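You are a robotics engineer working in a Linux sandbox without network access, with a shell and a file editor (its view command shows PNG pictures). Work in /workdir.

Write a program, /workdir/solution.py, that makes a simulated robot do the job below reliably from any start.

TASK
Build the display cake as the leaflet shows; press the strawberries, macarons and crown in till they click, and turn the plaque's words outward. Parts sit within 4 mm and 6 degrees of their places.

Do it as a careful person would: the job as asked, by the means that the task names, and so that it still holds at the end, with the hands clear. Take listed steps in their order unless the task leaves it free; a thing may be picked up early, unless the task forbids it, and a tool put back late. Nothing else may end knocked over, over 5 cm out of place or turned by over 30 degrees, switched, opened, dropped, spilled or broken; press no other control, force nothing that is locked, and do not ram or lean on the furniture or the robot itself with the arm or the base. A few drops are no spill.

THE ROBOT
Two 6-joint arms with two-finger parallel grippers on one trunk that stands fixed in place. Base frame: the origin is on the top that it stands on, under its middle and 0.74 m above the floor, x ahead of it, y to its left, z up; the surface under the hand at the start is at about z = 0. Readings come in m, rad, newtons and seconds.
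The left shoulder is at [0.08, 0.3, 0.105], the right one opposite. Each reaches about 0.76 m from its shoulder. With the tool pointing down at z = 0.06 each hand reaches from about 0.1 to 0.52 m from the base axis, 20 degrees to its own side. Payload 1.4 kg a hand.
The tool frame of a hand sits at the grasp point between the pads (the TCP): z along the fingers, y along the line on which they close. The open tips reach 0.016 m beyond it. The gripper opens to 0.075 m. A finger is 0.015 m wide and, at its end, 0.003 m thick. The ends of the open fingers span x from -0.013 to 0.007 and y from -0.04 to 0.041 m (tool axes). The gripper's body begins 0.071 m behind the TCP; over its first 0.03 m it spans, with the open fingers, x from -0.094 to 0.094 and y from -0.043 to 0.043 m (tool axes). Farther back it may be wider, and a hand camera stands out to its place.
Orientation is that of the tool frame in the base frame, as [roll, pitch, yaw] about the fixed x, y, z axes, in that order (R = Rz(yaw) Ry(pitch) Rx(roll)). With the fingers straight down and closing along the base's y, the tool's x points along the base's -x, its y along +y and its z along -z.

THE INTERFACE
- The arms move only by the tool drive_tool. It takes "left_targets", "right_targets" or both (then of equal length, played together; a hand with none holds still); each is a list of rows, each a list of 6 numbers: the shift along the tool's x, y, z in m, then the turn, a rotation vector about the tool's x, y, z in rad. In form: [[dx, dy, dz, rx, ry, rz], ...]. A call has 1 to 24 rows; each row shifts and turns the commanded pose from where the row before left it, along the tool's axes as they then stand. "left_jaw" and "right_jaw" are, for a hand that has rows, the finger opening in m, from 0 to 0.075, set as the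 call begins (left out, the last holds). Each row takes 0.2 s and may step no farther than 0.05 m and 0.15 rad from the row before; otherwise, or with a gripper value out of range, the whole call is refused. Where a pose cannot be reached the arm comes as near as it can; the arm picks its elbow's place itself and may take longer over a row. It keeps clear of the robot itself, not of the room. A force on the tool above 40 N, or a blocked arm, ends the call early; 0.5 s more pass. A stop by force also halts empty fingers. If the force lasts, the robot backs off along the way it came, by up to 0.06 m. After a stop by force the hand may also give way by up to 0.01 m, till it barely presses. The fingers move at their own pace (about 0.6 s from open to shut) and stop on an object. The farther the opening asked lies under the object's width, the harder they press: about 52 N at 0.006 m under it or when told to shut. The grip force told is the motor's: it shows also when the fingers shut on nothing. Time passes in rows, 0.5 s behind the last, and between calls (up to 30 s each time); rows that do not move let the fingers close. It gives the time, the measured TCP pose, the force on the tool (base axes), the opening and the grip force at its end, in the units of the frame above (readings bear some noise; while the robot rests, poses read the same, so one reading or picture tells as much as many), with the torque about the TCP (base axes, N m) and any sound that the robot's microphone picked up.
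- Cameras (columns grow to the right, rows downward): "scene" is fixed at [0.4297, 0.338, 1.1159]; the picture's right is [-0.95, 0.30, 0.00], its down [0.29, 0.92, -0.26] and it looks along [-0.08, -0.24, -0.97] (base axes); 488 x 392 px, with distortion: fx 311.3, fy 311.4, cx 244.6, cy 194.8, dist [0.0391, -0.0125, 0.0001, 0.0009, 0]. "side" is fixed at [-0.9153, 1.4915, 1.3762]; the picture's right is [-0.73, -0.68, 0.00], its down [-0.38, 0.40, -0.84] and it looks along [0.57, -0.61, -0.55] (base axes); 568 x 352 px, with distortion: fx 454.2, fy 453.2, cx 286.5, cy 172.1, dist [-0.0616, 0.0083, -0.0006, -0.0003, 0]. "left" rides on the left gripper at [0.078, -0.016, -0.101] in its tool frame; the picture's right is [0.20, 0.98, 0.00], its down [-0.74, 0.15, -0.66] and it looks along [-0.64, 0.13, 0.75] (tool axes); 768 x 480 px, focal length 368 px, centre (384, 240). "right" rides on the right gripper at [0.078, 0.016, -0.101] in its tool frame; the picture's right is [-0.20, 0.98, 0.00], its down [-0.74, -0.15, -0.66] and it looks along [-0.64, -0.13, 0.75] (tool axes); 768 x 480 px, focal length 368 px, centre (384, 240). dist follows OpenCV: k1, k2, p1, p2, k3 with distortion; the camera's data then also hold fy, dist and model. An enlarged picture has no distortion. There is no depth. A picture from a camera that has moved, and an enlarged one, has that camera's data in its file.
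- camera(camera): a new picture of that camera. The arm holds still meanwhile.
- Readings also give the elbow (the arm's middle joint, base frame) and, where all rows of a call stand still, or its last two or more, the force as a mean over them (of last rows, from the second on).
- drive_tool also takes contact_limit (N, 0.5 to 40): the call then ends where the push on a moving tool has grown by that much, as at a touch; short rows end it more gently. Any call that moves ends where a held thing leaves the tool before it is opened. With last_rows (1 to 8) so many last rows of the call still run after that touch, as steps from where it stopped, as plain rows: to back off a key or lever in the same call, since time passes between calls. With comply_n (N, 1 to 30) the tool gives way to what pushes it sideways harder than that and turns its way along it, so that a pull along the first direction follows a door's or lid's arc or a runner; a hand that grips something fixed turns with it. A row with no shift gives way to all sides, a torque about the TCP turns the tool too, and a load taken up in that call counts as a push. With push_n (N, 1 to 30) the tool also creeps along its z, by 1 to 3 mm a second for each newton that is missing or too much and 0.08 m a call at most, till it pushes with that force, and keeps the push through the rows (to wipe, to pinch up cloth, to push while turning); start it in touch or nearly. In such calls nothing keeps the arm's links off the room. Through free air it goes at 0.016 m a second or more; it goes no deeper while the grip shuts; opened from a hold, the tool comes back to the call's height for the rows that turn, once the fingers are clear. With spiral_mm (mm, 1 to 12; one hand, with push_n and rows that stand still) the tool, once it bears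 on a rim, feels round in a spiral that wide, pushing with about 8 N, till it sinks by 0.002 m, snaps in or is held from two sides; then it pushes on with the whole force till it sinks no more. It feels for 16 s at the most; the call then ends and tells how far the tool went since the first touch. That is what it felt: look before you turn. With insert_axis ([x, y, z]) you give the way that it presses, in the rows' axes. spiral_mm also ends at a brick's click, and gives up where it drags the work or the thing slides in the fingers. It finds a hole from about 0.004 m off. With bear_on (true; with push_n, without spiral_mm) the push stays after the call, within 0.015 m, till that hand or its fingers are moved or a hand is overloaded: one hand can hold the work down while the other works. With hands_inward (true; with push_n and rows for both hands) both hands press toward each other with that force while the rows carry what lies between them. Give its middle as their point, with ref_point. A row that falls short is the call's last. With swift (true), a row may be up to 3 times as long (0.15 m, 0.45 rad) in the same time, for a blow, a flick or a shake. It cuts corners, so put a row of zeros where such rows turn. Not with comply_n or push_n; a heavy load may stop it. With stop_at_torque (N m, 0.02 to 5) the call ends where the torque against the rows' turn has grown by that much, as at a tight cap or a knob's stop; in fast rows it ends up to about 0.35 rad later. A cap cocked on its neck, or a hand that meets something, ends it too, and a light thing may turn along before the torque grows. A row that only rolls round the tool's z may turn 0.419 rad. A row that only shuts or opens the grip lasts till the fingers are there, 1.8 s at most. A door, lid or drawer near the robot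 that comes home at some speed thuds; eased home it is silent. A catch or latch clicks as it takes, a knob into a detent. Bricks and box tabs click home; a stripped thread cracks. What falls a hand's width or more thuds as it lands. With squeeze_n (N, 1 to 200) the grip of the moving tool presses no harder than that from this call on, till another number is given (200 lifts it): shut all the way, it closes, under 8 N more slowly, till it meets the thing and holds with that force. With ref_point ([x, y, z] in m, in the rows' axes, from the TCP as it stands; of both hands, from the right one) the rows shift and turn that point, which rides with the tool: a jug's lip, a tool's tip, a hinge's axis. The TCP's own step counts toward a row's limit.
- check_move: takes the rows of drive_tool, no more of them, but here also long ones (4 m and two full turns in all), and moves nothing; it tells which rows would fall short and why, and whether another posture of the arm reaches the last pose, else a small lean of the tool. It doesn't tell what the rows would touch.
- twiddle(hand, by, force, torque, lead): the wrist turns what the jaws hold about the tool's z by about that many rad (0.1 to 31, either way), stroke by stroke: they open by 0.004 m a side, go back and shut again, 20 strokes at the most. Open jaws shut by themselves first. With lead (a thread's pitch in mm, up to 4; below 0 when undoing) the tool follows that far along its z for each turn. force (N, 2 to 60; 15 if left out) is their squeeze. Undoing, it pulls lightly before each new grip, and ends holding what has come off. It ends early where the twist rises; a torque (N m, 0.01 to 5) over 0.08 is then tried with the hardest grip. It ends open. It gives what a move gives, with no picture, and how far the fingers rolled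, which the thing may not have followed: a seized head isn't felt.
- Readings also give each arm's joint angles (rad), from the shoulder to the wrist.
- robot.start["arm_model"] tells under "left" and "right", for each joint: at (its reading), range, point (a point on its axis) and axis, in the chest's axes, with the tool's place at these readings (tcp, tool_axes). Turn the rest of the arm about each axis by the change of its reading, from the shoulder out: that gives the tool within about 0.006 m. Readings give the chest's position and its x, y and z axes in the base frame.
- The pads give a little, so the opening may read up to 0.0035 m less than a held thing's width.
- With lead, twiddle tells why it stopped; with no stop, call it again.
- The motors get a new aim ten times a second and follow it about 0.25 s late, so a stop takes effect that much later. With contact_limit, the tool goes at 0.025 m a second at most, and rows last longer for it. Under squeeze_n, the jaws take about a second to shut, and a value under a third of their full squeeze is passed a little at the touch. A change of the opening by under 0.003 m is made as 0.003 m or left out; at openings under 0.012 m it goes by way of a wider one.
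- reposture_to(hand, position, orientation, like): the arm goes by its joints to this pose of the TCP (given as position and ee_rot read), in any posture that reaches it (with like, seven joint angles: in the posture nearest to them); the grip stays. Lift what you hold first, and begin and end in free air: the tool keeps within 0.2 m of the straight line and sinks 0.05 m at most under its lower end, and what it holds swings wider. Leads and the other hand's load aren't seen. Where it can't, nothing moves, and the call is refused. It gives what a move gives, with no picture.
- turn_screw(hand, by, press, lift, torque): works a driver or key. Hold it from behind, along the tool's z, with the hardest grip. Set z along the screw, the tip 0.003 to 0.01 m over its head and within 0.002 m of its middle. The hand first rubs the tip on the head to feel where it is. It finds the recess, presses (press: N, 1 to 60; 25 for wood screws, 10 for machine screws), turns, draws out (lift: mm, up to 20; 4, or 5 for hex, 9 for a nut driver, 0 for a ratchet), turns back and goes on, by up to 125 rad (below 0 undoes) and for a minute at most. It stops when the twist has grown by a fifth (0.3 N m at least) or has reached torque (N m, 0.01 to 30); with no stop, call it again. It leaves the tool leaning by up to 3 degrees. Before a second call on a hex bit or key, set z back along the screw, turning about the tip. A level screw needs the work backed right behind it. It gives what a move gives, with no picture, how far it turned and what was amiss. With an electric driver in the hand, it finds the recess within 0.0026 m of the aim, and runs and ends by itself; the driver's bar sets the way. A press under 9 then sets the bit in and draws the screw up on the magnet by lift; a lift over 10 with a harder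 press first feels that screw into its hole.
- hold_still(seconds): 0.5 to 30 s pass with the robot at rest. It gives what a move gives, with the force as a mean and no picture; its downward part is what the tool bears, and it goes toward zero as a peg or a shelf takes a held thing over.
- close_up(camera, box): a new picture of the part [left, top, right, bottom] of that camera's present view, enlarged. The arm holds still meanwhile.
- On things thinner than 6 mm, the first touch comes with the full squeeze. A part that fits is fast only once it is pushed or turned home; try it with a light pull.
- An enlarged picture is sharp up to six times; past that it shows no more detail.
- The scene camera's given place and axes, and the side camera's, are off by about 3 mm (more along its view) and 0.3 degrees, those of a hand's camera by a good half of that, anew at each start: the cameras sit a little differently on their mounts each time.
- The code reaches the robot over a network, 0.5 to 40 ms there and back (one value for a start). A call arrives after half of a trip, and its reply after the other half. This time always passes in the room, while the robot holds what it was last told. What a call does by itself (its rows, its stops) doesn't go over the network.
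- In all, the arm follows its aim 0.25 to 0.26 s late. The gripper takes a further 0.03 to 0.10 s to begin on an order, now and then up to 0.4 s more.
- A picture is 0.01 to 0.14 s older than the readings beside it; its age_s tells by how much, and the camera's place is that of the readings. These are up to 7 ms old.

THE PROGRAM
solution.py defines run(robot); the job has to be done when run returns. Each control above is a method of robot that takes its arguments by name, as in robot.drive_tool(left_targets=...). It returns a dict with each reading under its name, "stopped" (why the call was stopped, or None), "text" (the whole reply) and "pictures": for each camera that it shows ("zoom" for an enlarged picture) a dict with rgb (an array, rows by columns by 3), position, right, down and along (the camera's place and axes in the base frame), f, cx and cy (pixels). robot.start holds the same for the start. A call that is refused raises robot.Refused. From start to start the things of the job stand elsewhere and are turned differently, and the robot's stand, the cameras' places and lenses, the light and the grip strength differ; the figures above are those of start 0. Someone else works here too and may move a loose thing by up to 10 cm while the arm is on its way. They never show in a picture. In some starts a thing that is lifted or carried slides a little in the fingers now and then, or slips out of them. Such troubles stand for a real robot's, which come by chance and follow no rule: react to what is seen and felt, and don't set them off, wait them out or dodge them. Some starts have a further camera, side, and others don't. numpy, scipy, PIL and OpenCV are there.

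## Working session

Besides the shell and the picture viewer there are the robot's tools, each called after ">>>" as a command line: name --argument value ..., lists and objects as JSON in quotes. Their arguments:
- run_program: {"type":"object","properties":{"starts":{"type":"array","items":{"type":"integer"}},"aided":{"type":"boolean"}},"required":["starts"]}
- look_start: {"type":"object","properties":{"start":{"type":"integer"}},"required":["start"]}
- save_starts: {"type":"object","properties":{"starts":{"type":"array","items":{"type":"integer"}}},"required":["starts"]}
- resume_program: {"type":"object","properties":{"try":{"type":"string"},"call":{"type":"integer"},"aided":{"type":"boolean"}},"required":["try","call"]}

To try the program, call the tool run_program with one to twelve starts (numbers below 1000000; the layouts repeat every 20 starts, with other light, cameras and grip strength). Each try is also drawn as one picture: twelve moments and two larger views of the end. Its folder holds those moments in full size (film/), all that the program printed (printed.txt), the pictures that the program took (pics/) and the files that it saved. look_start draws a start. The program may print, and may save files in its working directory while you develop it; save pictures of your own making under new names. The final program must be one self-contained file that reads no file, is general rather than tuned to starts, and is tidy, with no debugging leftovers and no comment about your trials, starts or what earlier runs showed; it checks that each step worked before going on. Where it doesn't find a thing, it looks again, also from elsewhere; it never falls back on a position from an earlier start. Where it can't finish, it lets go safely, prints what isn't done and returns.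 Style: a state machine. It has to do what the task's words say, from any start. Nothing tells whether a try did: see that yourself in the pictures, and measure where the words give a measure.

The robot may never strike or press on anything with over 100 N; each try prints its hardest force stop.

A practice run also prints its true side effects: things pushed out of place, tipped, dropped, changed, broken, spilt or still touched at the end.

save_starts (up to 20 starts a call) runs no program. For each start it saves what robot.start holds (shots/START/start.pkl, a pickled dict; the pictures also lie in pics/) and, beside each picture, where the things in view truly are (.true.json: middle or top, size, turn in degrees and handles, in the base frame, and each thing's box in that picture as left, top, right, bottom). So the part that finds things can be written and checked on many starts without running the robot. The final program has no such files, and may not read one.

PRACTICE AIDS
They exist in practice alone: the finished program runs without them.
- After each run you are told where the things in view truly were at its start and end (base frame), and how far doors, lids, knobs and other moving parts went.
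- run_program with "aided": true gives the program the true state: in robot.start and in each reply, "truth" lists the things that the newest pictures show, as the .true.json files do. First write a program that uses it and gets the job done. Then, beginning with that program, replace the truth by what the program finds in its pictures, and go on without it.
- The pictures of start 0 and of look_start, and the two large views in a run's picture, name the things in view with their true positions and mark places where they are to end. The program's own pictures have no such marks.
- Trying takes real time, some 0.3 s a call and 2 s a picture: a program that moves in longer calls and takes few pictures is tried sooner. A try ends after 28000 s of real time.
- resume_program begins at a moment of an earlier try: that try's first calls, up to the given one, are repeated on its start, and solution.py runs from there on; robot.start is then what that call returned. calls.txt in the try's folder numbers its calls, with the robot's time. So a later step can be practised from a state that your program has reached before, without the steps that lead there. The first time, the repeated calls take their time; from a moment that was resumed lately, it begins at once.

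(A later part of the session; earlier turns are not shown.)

```bash
cd /workdir && cat src/h_job.py
```

```text
# ---------------------------------------------------------------- the job

State = enum.Enum("State", "SURVEY CALIBRATE CHOOSE SEARCH READ PICK INSPECT HAND_OVER PLACE CHECK PRESS SET_DOWN "
                           "RECOVER REVIEW FINISH DONE")
PLANNED = (State.PICK, State.HAND_OVER, State.PLACE, State.PRESS, State.SET_DOWN)

PRESS_FORCES = (8, 13, 18, 23, 28, 32)
PROBES = np.vstack([np.zeros((2, 3)), ring(0.0025, 4, 0.4), ring(0.0045, 6)])
SLOT_PROBES = np.outer([0, 2, -2, 0, 4, -4, 6, -6], [0, 0.001, 0])
EMPTY_WIDTH = 0.0015
MOST_TROUBLES, MOST_ATTEMPTS = 40, 10


class Job:
    """The state machine. Each state is a method that returns the next state; a Trouble leads to RECOVER."""

    def __init__(self, robot):
        self.body, self.world = Body(robot), World()
        self.eyes, self.planner = Eyes(self.body, self.world), Planner(self.body, self.world)
        self.arms = list(self.body.arms.values())
        self.arm, self.plan, self.seat, self.prospects, self.step = None, None, None, None, None
        self.troubles, self.searches, self.handovers, self.presses = 0, 0, 0, 0

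    def run(self):
        state = State.SURVEY
        while state is not State.DONE:
            try:
                state = getattr(self, state.name.lower())()
            except (Trouble, self.body.robot.Refused) as trouble:
                print(f"{state.name.lower()}: {trouble}")
                self.troubles += 1
                if state in PLANNED and self.plan:
                    self.plan.arm.setbacks.append(self.plan.arm.joints(self.plan.tool))
                if self.troubles < MOST_TROUBLES and state is not State.FINISH:
                    state = State.RECOVER
                else:
                    self.troubles = max(self.troubles, MOST_TROUBLES)
                    state = State.FINISH if self.troubles < MOST_TROUBLES + 4 else State.DONE
        self.report()

    # ---- helpers

    def open_seats(self):
        """The unfinished seats of the leaflet's present step."""
        seats = [seat for seat in self.world.seats if not seat.done and not seat.given_up]
        return [seat for seat in seats if seat.kind is seats[0].kind]

    def empty_seats(self, kind):
        return [seat for seat in self.world.seats if seat.kind is kind and seat.part is None and not seat.given_up]

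    def give_up(self, seats):
        """Leave seats unfinished, and with them those that rest on them."""
        above = {PILLAR: (TIER, CROWN, CANDLE), TIER: (CROWN, CANDLE)}.get(seats[0].kind, ())
        for seat in self.world.seats:
            seat.given_up = seat.given_up or seat in seats or seat.kind in above

    def go(self, arm, q, jaw=None):
        """Move an arm through free air to a joint vector."""
        other = self.body.other(arm)
        space = Space(arm, self.world.solids(), max(arm.width, jaw or 0), arm.load(), other)
        route = space.route(arm.q, q) or space.route(arm.q, q, 0.008)
        if route is None or Space(arm, self.world.solids(["cloth"]), jaw or arm.width, arm.load(), other).gaps(q) < -0.004:
            raise Trouble(f"no free way for the {arm.hand} arm")
        self.body.travel(arm, route, jaw)

    def hover(self, arm, tool, jaw=None, height=HOVER):
        self.eyes.make_way(arm)
        self.go(arm, arm.joints(shifted(tool, UP * height)), jaw)

    def take(self, arm, part, plan):
        """Shut the jaws on a part, and check by their opening that they have it."""
        hold = gripped(part.kind, inverse(arm.tool) @ part.pose)
        self.body.grip(arm, 0.0)
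        if not max(plan.width - 0.0075, EMPTY_WIDTH) < arm.width < plan.width + 0.004:
            self.body.grip(arm, plan.width + plan.slack)
            raise Trouble(f"the {arm.hand} fingers missed the {part.kind.name}")
        arm.part, arm.hold, part.holder, self.arm = part, hold, arm, arm

    def release(self, arm):
        """Open the jaws and draw the hand back."""
        self.body.grip(arm, arm.width + 0.002 + JAW_SLACK)
        if arm.part.holder is arm:
            arm.part.holder = None
        arm.part = None
        self.body.withdraw(arm)

    def look_at_hold(self, arm):
        if arm.width < EMPTY_WIDTH:
            raise Trouble(f"the {arm.part.kind.name} has left the fingers")
        sighting = self.eyes.part_in_hand(arm, arm)
        if sighting:
            arm.hold = sighting.pose

    def line_up(self, arm, seat, tool):
        """Look at the seat and at the held part. Returns the tool's pose, near a given one, that seats the part."""
        target = self.eyes.seat_from_hand(arm, seat)
        self.look_at_hold(arm)
        before, tool = tool, nearest_tool(seat.kind, target, arm.hold, tool)
        if np.linalg.norm(difference(tool, before)[3:]) > 0.3:
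            raise Trouble(f"the {seat.kind.name} has turned in the fingers")
        arm.retreat = shifted(tool, UP * HOVER)
        return tool

    def lower(self, arm, tool, kind):
        """Lower a held part gently towards a tool pose. Returns whether it went into the hole."""
        body, clicks, foot = self.body, self.body.clicks, apply(arm.hold, kind.low * UP)
        over = shifted(tool, UP * (kind.entry + 0.004))
        body.line(arm, over, 0.006)
        body.settle(arm, over, 0.0006, 4, foot, (1, 1, 0.2))
        body.touch(arm)
        body.line(arm, shifted(arm.tool, apply(tool, foot) - apply(arm.tool, foot) - 0.002 * UP), 0.005)
        depth = tool[2, 3] + kind.entry - body.bear_down(arm, arm.hold[:3, 3], (4.0 if kind.clicks or kind is TIER else 2.0,))
        return depth > 0.0045 or (kind.clicks and body.clicks > clicks)

    def look_further(self, kind, stage):
        """Look for a part: from above, from the side, then from close by."""
        if stage % 3 == 0:
            self.eyes.survey(behind=True)
        elif stage % 3 == 1 and "side" in self.eyes.poses:
            self.eyes.survey("side")
        elif stage % 3 == 2 and self.world.missing(kind):
            self.eyes.sweep(kind)

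    # ---- states

    def survey(self):
        self.eyes.first_survey()
        return State.CALIBRATE

    def calibrate(self):
        """Learn each arm's errors, then account for every part, so that none stands unseen in the arms' way."""
        arm = next((arm for arm in self.arms if not arm.calibrated), None)
        if arm:
            self.eyes.make_way(arm)
            self.eyes.calibrate(arm)
            if not arm.calibrated:
                raise Trouble("the cake was moved")
            return State.CALIBRATE
        for kind, stage in itertools.product(KINDS, range(3)):
            if self.world.missing(kind) and self.step is None:
                self.look_further(kind, stage)
        return State.CHOOSE

    def choose(self):
        seats = self.open_seats()
        step, self.step = self.step, seats[0].kind if seats else State.FINISH
        if step not in (None, self.step):
            return State.REVIEW
        if not seats:
            return State.FINISH
        self.seat = next((seat for seat in seats if seat.part), None)
        if self.seat:
            return State.PRESS
        parts = [part for part in self.world.parts if part.kind is self.step and part.loose and part.failures < MOST_ATTEMPTS]
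        if parts and not parts[0].words_known:
            self.plan = Plan(part=parts[0])
            return State.READ
        self.prospects = self.planner.prospects(self.step, seats)
        for tight in (False, True):
            self.plan = best_of(self.planner.pick(part, arm, self.prospects, tight) for part in parts for arm in self.arms)
            if self.plan.merit > -REGRIP_COST:
                break
        return State.PICK if self.plan else State.SEARCH

    def search(self):
        """Look again for a part that is missing or can't be reached."""
        self.searches += 1
        if self.searches > 6:
            self.give_up(self.open_seats())
            self.searches = 0
        else:
            self.look_further(self.step, self.searches - 1)
        return State.CHOOSE

    def read(self):
        """Find out on which face of the plaque its words are."""
        part = self.plan.part
        part.failures += 1
        outward = self.eyes.read_words(part)
        if outward is None:
            self.world.forget(part)
        else:
            part.pose, part.words_known = part.pose @ frame(rot(2, 0.0 if outward else np.pi)), True
        return State.CHOOSE

    def pick(self):
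        plan, body = self.plan, self.body
        arm, part = plan.arm, plan.part
        part.failures += 1
        for _ in range(3):
            self.hover(arm, plan.tool, plan.width + plan.slack)
            if not self.eyes.part_from_hand(arm, part):
                self.world.forget(part)
                raise Trouble(f"the {part.kind.name} isn't where it was")
            plan = self.plan = self.planner.pick(part, arm, self.prospects, plan.tight, turn_cost=4.0)
            if not plan:
                return State.CHOOSE
            away = difference(shifted(plan.tool, UP * HOVER), arm.tool)
            if np.linalg.norm(away[:3]) < 0.015 and np.linalg.norm(away[3:]) < 0.3:
                break
        else:
            self.hover(arm, plan.tool)
        arm.retreat = shifted(plan.tool, UP * HOVER)
        body.line(arm, shifted(plan.tool, UP * 0.035), jaw=plan.width + plan.slack)
        body.line(arm, plan.tool)
        body.settle(arm, plan.tool)
        self.take(arm, part, plan)
        body.withdraw(arm)
        self.handovers = 0
        return State.INSPECT

    def inspect(self):
        """See how the part lies in the fingers, and decide how to go on with it."""
        arm, part = self.arm, self.arm.part
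        self.look_at_hold(arm)
        seats = self.empty_seats(part.kind)
        if not seats or part.failures >= MOST_ATTEMPTS:
            return State.SET_DOWN
        self.plan = self.planner.place(arm, seats)
        if self.plan.merit < -HANDOVER_COST - 4 and self.handovers < 3 and part.kind is not TIER:
            handover = self.planner.handover(arm, seats)
            if handover.merit - HANDOVER_COST + 2 > max(self.plan.merit, -REGRIP_COST - 3 * part.failures):
                self.plan = handover
                return State.HAND_OVER
        if self.plan.merit < -REGRIP_COST and part.failures > 3:
            self.plan = self.planner.place(arm, seats, -0.001)
        elif self.plan.merit < -REGRIP_COST:
            return State.SET_DOWN
        if not self.plan:
            return State.SET_DOWN
        self.seat = self.plan.seat
        return State.PLACE

    def hand_over(self):
        plan, body, giver = self.plan, self.body, self.arm
        taker, part, back = plan.arm, giver.part, frame(p=-STANDOFF * UP)
        self.handovers += 1
        self.eyes.make_way(giver)
        self.go(giver, plan.stand)
        self.go(taker, taker.joints(plan.tool @ back), plan.width + JAW_SLACK + 0.012)
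        sighting = self.eyes.part_in_hand(taker, giver)
        if not sighting:
            raise Trouble(f"the {taker.hand} camera doesn't find the {part.kind.name} in the other hand")
        part.pose = taker.tool @ sighting.pose
        if plan.hold[:3, 2] @ sighting.pose[:3, 2] < 0 and part.kind.reversible:
            part.pose = flipped(part.kind, part.pose)
        tool = nearest_tool(part.kind, part.pose, plan.hold, plan.tool)
        taker.retreat = tool @ back
        body.line(taker, tool @ frame(p=-0.035 * UP), jaw=plan.width + JAW_SLACK)
        body.line(taker, tool)
        body.settle(taker, tool)
        self.take(taker, part, plan)
        taker.retreat, giver.retreat, giver.touching = None, giver.tool_at(giver.aim) @ back, True
        self.release(giver)
        return State.INSPECT

    def place(self):
        """Carry the part to its seat, line it up by eye, feel that it goes in, and press it home if it should click."""
        arm, seat, body, tool = self.arm, self.seat, self.body, self.plan.tool
        part, kind, clicks = arm.part, seat.kind, body.clicks
        part.failures += 1
        arm.hold = self.plan.hold
        self.hover(arm, tool)
        tool = self.line_up(arm, seat, tool)
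        for probe in SLOT_PROBES if kind is PLAQUE else PROBES:
            body.line(arm, shifted(tool, UP * (kind.entry + 0.014)))
            arm.touching = False
            tool, seat.tried = self.line_up(arm, seat, tool), True
            if self.lower(arm, shifted(tool, self.world.cake[:3, :3] @ probe), kind):
                break
        else:
            raise Trouble(f"the {kind.name} doesn't go into its seat")
        if kind.clicks and body.clicks == clicks:
            body.bear_down(arm, arm.hold[:3, 3], PRESS_FORCES)
        self.world.fill(seat, part)
        seat.clicked, self.presses, self.searches = body.clicks > clicks, 0, 0
        body.line(arm, arm.tool)
        self.release(arm)
        return State.CHOOSE if kind.clicks and seat.clicked else State.CHECK

    def check(self):
        if not self.eyes.part_in_seat(self.arm, self.seat):
            self.world.unseat(self.seat.part)
            raise Trouble(f"the {self.seat.kind.name} isn't in its seat")
        return State.CHOOSE

    def press(self):
        """Press a part that hasn't clicked yet with the shut fingertips."""
        seat, body, clicks = self.seat, self.body, self.body.clicks
        self.presses += 1
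        plan = self.plan = best_of(self.planner.press(arm, seat) for arm in self.arms)
        if not plan or self.presses > 3:
            self.give_up([seat])
            return State.CHOOSE
        arm = self.arm = plan.arm
        self.hover(arm, plan.tool, 0.03, 0.025)
        tool = shifted(plan.tool, (self.eyes.seat_from_hand(arm, seat) - seat.part.pose)[:3, 3])
        arm.retreat = shifted(tool, UP * 0.025)
        body.grip(arm, 0.0)
        body.settle(arm, shifted(tool, UP * 0.012), 0.0007, 4)
        body.touch(arm)
        body.line(arm, tool, 0.005)
        body.bear_down(arm, plan.point, PRESS_FORCES)
        seat.clicked = body.clicks > clicks
        body.withdraw(arm)
        body.grip(arm, FULL_OPENING)
        return State.CHOOSE if seat.clicked else State.CHECK

    def set_down(self):
        arm, body = self.arm, self.body
        plan = self.plan = self.planner.set_down(arm, self.prospects)
        if not plan:
            raise Trouble(f"no place to set the {arm.part.kind.name} down")
        self.hover(arm, plan.tool)
        arm.retreat = shifted(plan.tool, UP * HOVER)
        body.settle(arm, shifted(plan.tool, UP * 0.006), tries=3)
        body.touch(arm)
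        body.line(arm, shifted(plan.tool, -UP * 0.002))
        arm.part.pose = plan.pose
        self.release(arm)
        return State.CHOOSE

    def recover(self):
        """Get the hands into free air, find out what they still hold, and look at the table again."""
        if not self.world.parts:
            return State.SURVEY
        self.clear_hands()
        self.arm = next((arm for arm in self.arms if arm.part), None)
        if not self.arm and self.step:
            return State.REVIEW
        self.eyes.survey()
        return State.INSPECT if self.arm else State.CALIBRATE

    def clear_hands(self):
        for arm in self.arms:
            if arm.part and arm.part.seat:
                self.release(arm)
            elif arm.part:
                self.body.grip(arm, 0.0)
                if arm.width < EMPTY_WIDTH:
                    self.world.forget(arm.part)
                    arm.part = None
                    self.body.grip(arm, 0.02)
            self.body.withdraw(arm)

    def review(self):
        """After each of the leaflet's steps, see that what stands loose in its seat is still there."""
        view = self.eyes.survey()
        for seat in self.world.seats:
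            if seat.part and not seat.clicked and self.world.contradicts(view, seat.part):
                self.seat, self.arm = seat, None
                self.check()
        return State.CHOOSE

    def finish(self):
        self.clear_hands()
        for self.arm in self.arms:
            if self.arm.part:
                self.set_down()
        for arm in self.arms * bool(self.world.parts):
            self.eyes.make_way(arm)
        return State.DONE

    def report(self):
        undone = [seat.kind.name + (" (not clicked home)" if seat.part else "") for seat in self.world.seats if not seat.done]
        print("Not done: " + ", ".join(undone) if undone else "The cake is built.")


def run(robot):
    Job(robot).run()
```

```bash
cd /workdir && cat src/d_world.py
```

```text
# ---------------------------------------------------------------- what is known of the table

class Solid:
    """An obstacle: a box with half sizes (x, y, z) or a drum with (radius, half height), round a pose."""

    def __init__(self, pose, half, owner=None):
        self.local, self.half, self.owner = inverse(pose), np.array(half, float), owner
        extent = np.abs(pose[:3, :3]) @ (self.half if len(half) == 3 else self.half[[0, 0, 1]])
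        self.low, self.high = pose[:3, 3] - extent, pose[:3, 3] + extent

    def distance(self, points):
        p = apply(self.local, points)
        if len(self.half) == 2:
            p = np.c_[np.hypot(p[:, 0], p[:, 1]), p[:, 2]]
        d = np.abs(p) - self.half
        return np.linalg.norm(np.maximum(d, 0), axis=1) + np.minimum(d.max(1), 0)


def slab(pose, x, y, z, owner=None):
    """A box obstacle from its extent, in millimetres, in a frame."""
    bounds = np.array([x, y, z]) / 1000
    return Solid(pose @ frame(p=bounds.mean(1)), np.ptp(bounds, axis=1) / 2, owner)


def post(pose, at, radius, low, high, owner=None):
    """An upright drum obstacle, in millimetres, in a frame."""
    return Solid(pose @ frame(p=np.array([at[0], at[1], (low + high) / 2]) / 1000), (radius / 1000, (high - low) / 2000), owner)


def rod(a, b, radius):
    a, b = np.array(a), np.array(b)
    return Solid(axis_frame((a + b) / 2, b - a), (radius, np.linalg.norm(b - a) / 2))


def robot_solids():
    base = np.eye(4)
    solids = [post(base, (0, 0), 58, 0, 50), post(base, (0, 0), 45, 50, 125), rod((0, 0, 0.09), (-0.19, 0, 0.6), 0.035)]
    for y in (300, -300):
        solids += [slab(base, (20, 100), (y - 105, y + 105), (0, 8)), post(base, (60, y), 45, 0, 60)]
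    return solids


def station_solids(pose):
    solids = [slab(pose, (-600, 700), (-900, 900), (-300, 0))]
    solids += [slab(pose, (-166, 114), sorted((160 * s, 420 * s)), (0, BOARD_TOP)) for s in (1, -1)]
    solids += [post(pose, at, radius, 0, top) for at, radius, top in BOSSES]
    x, y = PLAQUE_RACK
    return solids + [
        slab(pose, (x - 8, x + 8), (y - 22, y + 22), (0, RACK_TOP)),
        slab(pose @ frame(rot(1, np.radians(29.5)), [0.133, 0, 0]), (0, 200), (95, 525), (-20, 315)),  # leaflet
        slab(pose, (132, 335), (-186, 85), (0, 88)), slab(pose, (118, 335), (-172, 71), (0, 88)),  # carton
        post(pose, (132, -172), 14, 0, 88), post(pose, (132, 71), 14, 0, 88), slab(pose, (145, 320), (-130, 55), (0, 125)),
        slab(pose, (210, 320), (-450, -205), (0, 45)), slab(pose, (168, 210), (-445, -345), (0, 28), "cloth"),
        slab(pose, (178, 210), (-345, -305), (0, 8), "cloth"),
        slab(pose, (-900, 400), (-1200, -538), (0, 118)), slab(pose, (-250, 400), (-1200, -585), (0, 190)),  # counter
        slab(pose, (60, 400), (-1200, -575), (0, 420)), slab(pose, (335, 700), (-1200, -350), (0, 1000))]  # wall


def cake_solids(pose):
    solids = [slab(pose, (-160, 110), (-120, 120), (0, 8)), post(pose, (0, 0), 100, 0, CAKE_TOP, "cake"),
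              slab(pose, (HOLDER_X - 8, HOLDER_X + 8), (-33, 33), (0, HOLDER_TOP), "cake")]
    solids += [post(pose, at, 13, 0, ROSETTE_TOP, "cake") for at in np.vstack([CHOCOLATE_ROSETTES, CREAM_ROSETTES])]
    return solids + [post(pose, at, 10.5, 0, SOCKET_TOP, "cake") for at in GOLD_SOCKETS]


def clearance(centres, radii, solids, enough=0.03):
    """For sets of spheres (..., n, 3): the least gap of each set to the solids, counted up to enough."""
    points = centres.reshape(-1, 3)
    r = np.broadcast_to(radii, centres.shape[:-1]).ravel()
    gaps = np.full(len(points), enough)
    low, high = (points - (r + enough)[:, None]).T.copy(), (points + (r + enough)[:, None]).T.copy()
    if len(points):
        least, most = low.min(1), high.max(1)
        for solid in solids:
            if np.all(solid.low < most) and np.all(solid.high > least):
                near = np.nonzero((low[2] < solid.high[2]) & (low[1] < solid.high[1]) & (high[1] > solid.low[1])
                                  & (low[0] < solid.high[0]) & (high[0] > solid.low[0]))[0]
                if len(near):
                    gaps[near] = np.minimum(gaps[near], solid.distance(points[near]) - r[near])
    return gaps.reshape(centres.shape[:-1]).min(-1)


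def part_solids(kind, pose, owner=None):
    if kind is PLAQUE:
        return [slab(pose, (-3, 3), (-28, 28), (0, 40), owner)]
    solids = [post(pose, (0, 0), *(1000 * d), owner) for d in kind.drums]
    if kind is TIER:
        solids += [post(pose, at, 9, TIER_TOP, PINK_TOP, owner) for at in PINK_ROSETTES]
    return solids


class Part:
    """A part on the table, in a hand (holder) or in its seat on the cake (seat)."""

    def __init__(self, kind, pose):
        self.kind, self.pose, self.seat, self.holder = kind, pose, None, None
        self.failures, self.words_known = 0, kind is not PLAQUE

    @property
    def middle(self):
        return apply(self.pose, self.kind.shape.centre)

    @property
    def loose(self):
        return self.seat is None and self.holder is None


class Seat:
    """A place on the cake, the part that is in it, and whether that has clicked home."""

    def __init__(self, kind, x, y, z):
        self.kind, self.local = kind, frame(p=np.array([x, y, z]) / 1000)
        self.part, self.clicked, self.tried, self.given_up = None, False, False, False

    @property
    def done(self):
        return self.part is not None and (self.clicked or not self.kind.clicks)


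class World:
    """The station, the cake with its seats, and the parts, in the base frame."""

    def __init__(self):
        self.station, self.cake, self.parts = None, None, []
        self.seats = [Seat(*entry) for entry in SEATS]

    def move_cake(self, pose):
        """The cake stands level on the table, under this pose; what is seated goes with it."""
        self.cake = frame(rot(2, yaw_of(pose)), pose[:3, 3] * [1, 1, 0])
        for part in self.parts:
            if part.seat is not None:
                part.pose = self.cake @ part.seat.local

    def fill(self, seat, part):
        seat.part, part.seat, part.pose = part, seat, self.cake @ seat.local

    def unseat(self, part):
        """A part counts as loose again, where it is."""
        part.seat.part, part.seat.clicked = None, False
        part.seat, part.words_known = None, part.kind is not PLAQUE

    def forget(self, part):
        """A part isn't where it was thought to be, nor is what it carried."""
        for other in [other for other in self.parts if part.kind is TIER and other.seat and other.kind in (CROWN, CANDLE)]:
            self.forget(other)
        if part.seat is not None:
            self.unseat(part)
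        self.parts.remove(part)

    def ground(self):
        return [(STATION, self.station)]

    def bodies(self, without=None):
        parts = [(part.kind.shape, part.pose) for part in self.parts if part is not without and not part.holder]
        return [(CAKE, self.cake), (RACKS, self.station)] + parts

    def solids(self, without=()):
        solids = robot_solids() + station_solids(self.station) + cake_solids(self.cake)
        solids += [solid for part in self.parts if not part.holder for solid in part_solids(part.kind, part.pose, part)]
        return [solid for solid in solids if not any(solid.owner is w or solid.owner == w for w in without)]

    def levels(self, points):
        """The height of the flat top under each point; NaN off the table and where the fixed things stand."""
        x, y = (1000 * apply(inverse(self.station), points)[..., k] for k in (0, 1))
        u, v = (1000 * apply(inverse(self.cake), points)[..., k] for k in (0, 1))
        level = np.where((np.abs(x + 26) < 140) & (np.abs(np.abs(y) - 290) < 130), BOARD_TOP, 0.0)
        level = np.where((np.abs(u + 25) < 135) & (np.abs(v) < 120), 8.0, level)
        level = np.where(np.hypot(u, v) < 100, CAKE_TOP, level)
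        outside = (np.abs(y) > 525) | (points[..., 0] < 0.0) | (x > np.where(y > -190, 135, 330))
        return np.where(outside, np.nan, level) / 1000

    def rack_poses(self, kind):
        places = {CANDLE: CANDLE_BOSSES, PLAQUE: [PLAQUE_RACK]}.get(kind, [])
        return [self.station @ frame(p=np.array([x, y, BOARD_TOP]) / 1000) for x, y in places]

    def find_in_racks(self, views):
        """Add the thin parts, which show little from above, wherever no view speaks against one in its rack."""
        for part in [Part(kind, pose) for kind in KINDS for pose in self.rack_poses(kind)]:
            if not any(self.contradicts(view, part, 0.6) for view in views):
                self.parts.append(part)

    def find_parts(self, view, kind):
        """Look through a view for parts of a kind that aren't known yet, in the seats tried and loose, and add them."""
        for seat in self.seats:
            if seat.kind is kind and seat.tried and seat.part is None and self.missing(kind):
                if self.in_seat(view, seat):
                    self.parts.append(Part(kind, None))
                    self.fill(seat, self.parts[-1])
        if self.missing(kind):
            votes = Evidence(view, self.ground(), self.bodies()).of(kind.colour).copy()
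            for _ in range(8):
                sighting = self.next_sighting(view, kind, votes) if self.missing(kind) else None
                if sighting is None:
                    break
                if sighting.distinct:
                    self.parts.append(Part(kind, sighting.pose))

    def in_seat(self, view, seat):
        """Whether a view shows a part upright in a seat."""
        kind, pose = seat.kind, self.cake @ seat.local
        poses = pose @ frame(rot(0, np.array([0, -0.15, 0.15] if kind is PLAQUE else [0.0])))
        sighting = recognise(view, kind, poses, self.ground(), self.bodies(seat.part), (0.002,) * 3 + (0.04,) * 3, False, pose)
        off = difference(sighting.pose, pose) if sighting else np.ones(6)
        return np.linalg.norm(off[:3]) < 0.005 and np.linalg.norm(off[3:5]) < 0.1

    def contradicts(self, view, part, strength=0.3):
        """Whether a view shows that a part isn't where it is thought to be."""
        kind, bodies = part.kind, self.bodies(part)
        if view.depth(part.middle) < 0.05 or view.hidden(around(part.middle, kind.shape.radius / 2), bodies).mean() > 0.4:
            return False
        window = view.window(part.middle, 1.25 * kind.shape.radius + 0.004, 90)
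        votes, area = Evidence(window, self.ground(), bodies).colours(kind, part.pose, 3)
        return votes.max() < -strength * area

    def missing(self, kind):
        return kind.count - sum(part.kind is kind for part in self.parts)

    def resting_near(self, view, kind, pixel):
        """The coarse poses at rest of a part whose middle shows at a pixel."""
        poses = resting_poses(kind, np.zeros(3), 0.0, kind.rests)
        centres = np.array([apply(pose, kind.shape.centre) for pose in poses])
        found = [pose for pose in self.rack_poses(kind)
                 if np.linalg.norm(np.cross(view.rays(pixel), apply(pose, kind.shape.centre) - view.eye)) < 0.02]
        for level in (0.0, BOARD_TOP / 1000, CAKE_TOP / 1000):
            places = np.array([view.on_level(pixel, level + centre[2]) for centre in centres])
            fits = np.abs(self.levels(places[:, None] + ring(0.008, 6)) - level) < 0.003
            found += [shifted(pose, place - centre) for pose, place, centre, ok in zip(poses, places, centres, fits.any(1)) if ok]
        return found

    def grounded(self, view, kind, pose):
        """A part's pose, drawn along the line of sight out of a top that it would be sunk into."""
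        points, ray = apply(pose, kind.shape.points), view.eye - pose[:3, 3]
        sunk = np.percentile(np.nan_to_num(self.levels(points)) - points[:, 2], 97)
        return shifted(pose, ray * sunk / ray[2]) if 0.004 < sunk < 0.012 else pose

    def next_sighting(self, view, kind, votes):
        """Examine the largest patch of the kind's colour in the votes, and strike it out of them."""
        rows, columns = np.nonzero(votes > 0.3)
        places = view.on_level(np.c_[columns, rows], 0.025)
        keep = np.isfinite(self.levels(places)) | (np.linalg.norm(places - self.cake[:3, 3], axis=1) < 0.14)
        if kind is CANDLE:
            keep &= apply(inverse(self.station), places)[:, 0] < 0.14
        rows, columns = rows[keep], columns[keep]
        if not len(rows):
            return None
        scale = view.f / np.median(view.depth(places[keep]))
        mask = np.zeros(votes.shape, np.float32)
        mask[rows, columns] = 1
        density = cv2.GaussianBlur(mask, (0, 0), 0.45 * kind.shape.radius * scale)
        pixel = np.array(np.unravel_index(density.argmax(), density.shape)[::-1])
        near = np.hypot(columns - pixel[0], rows - pixel[1]) < 0.8 * kind.shape.radius * scale
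        if near.sum() < 15e-6 * scale ** 2:
            return None
        votes[rows[near], columns[near]] = 0
        poses = self.resting_near(view, kind, pixel)
        spread = resting(kind, 0.33 * kind.shape.radius)
        sighting = recognise(view, kind, poses, self.ground(), self.bodies(), spread) if poses else Sighting()
        if sighting.distinct:
            sighting.pose = self.grounded(view, kind, sighting.pose)
            votes[cv2.dilate(np.uint8(view.paint([(kind.shape, sighting.pose)]) != UNKNOWN), np.ones((5, 5))) > 0] = 0
        return sighting


def resting(kind, shift=0.007):
    """How far a part that rests on the table may lie from a coarse guess."""
    return (shift, shift) + ((0.0005, 0.005, 0.005, 0.2) if kind in (TIER, PLAQUE) else (0.002, 0.15, 0.15, 0.2))
```

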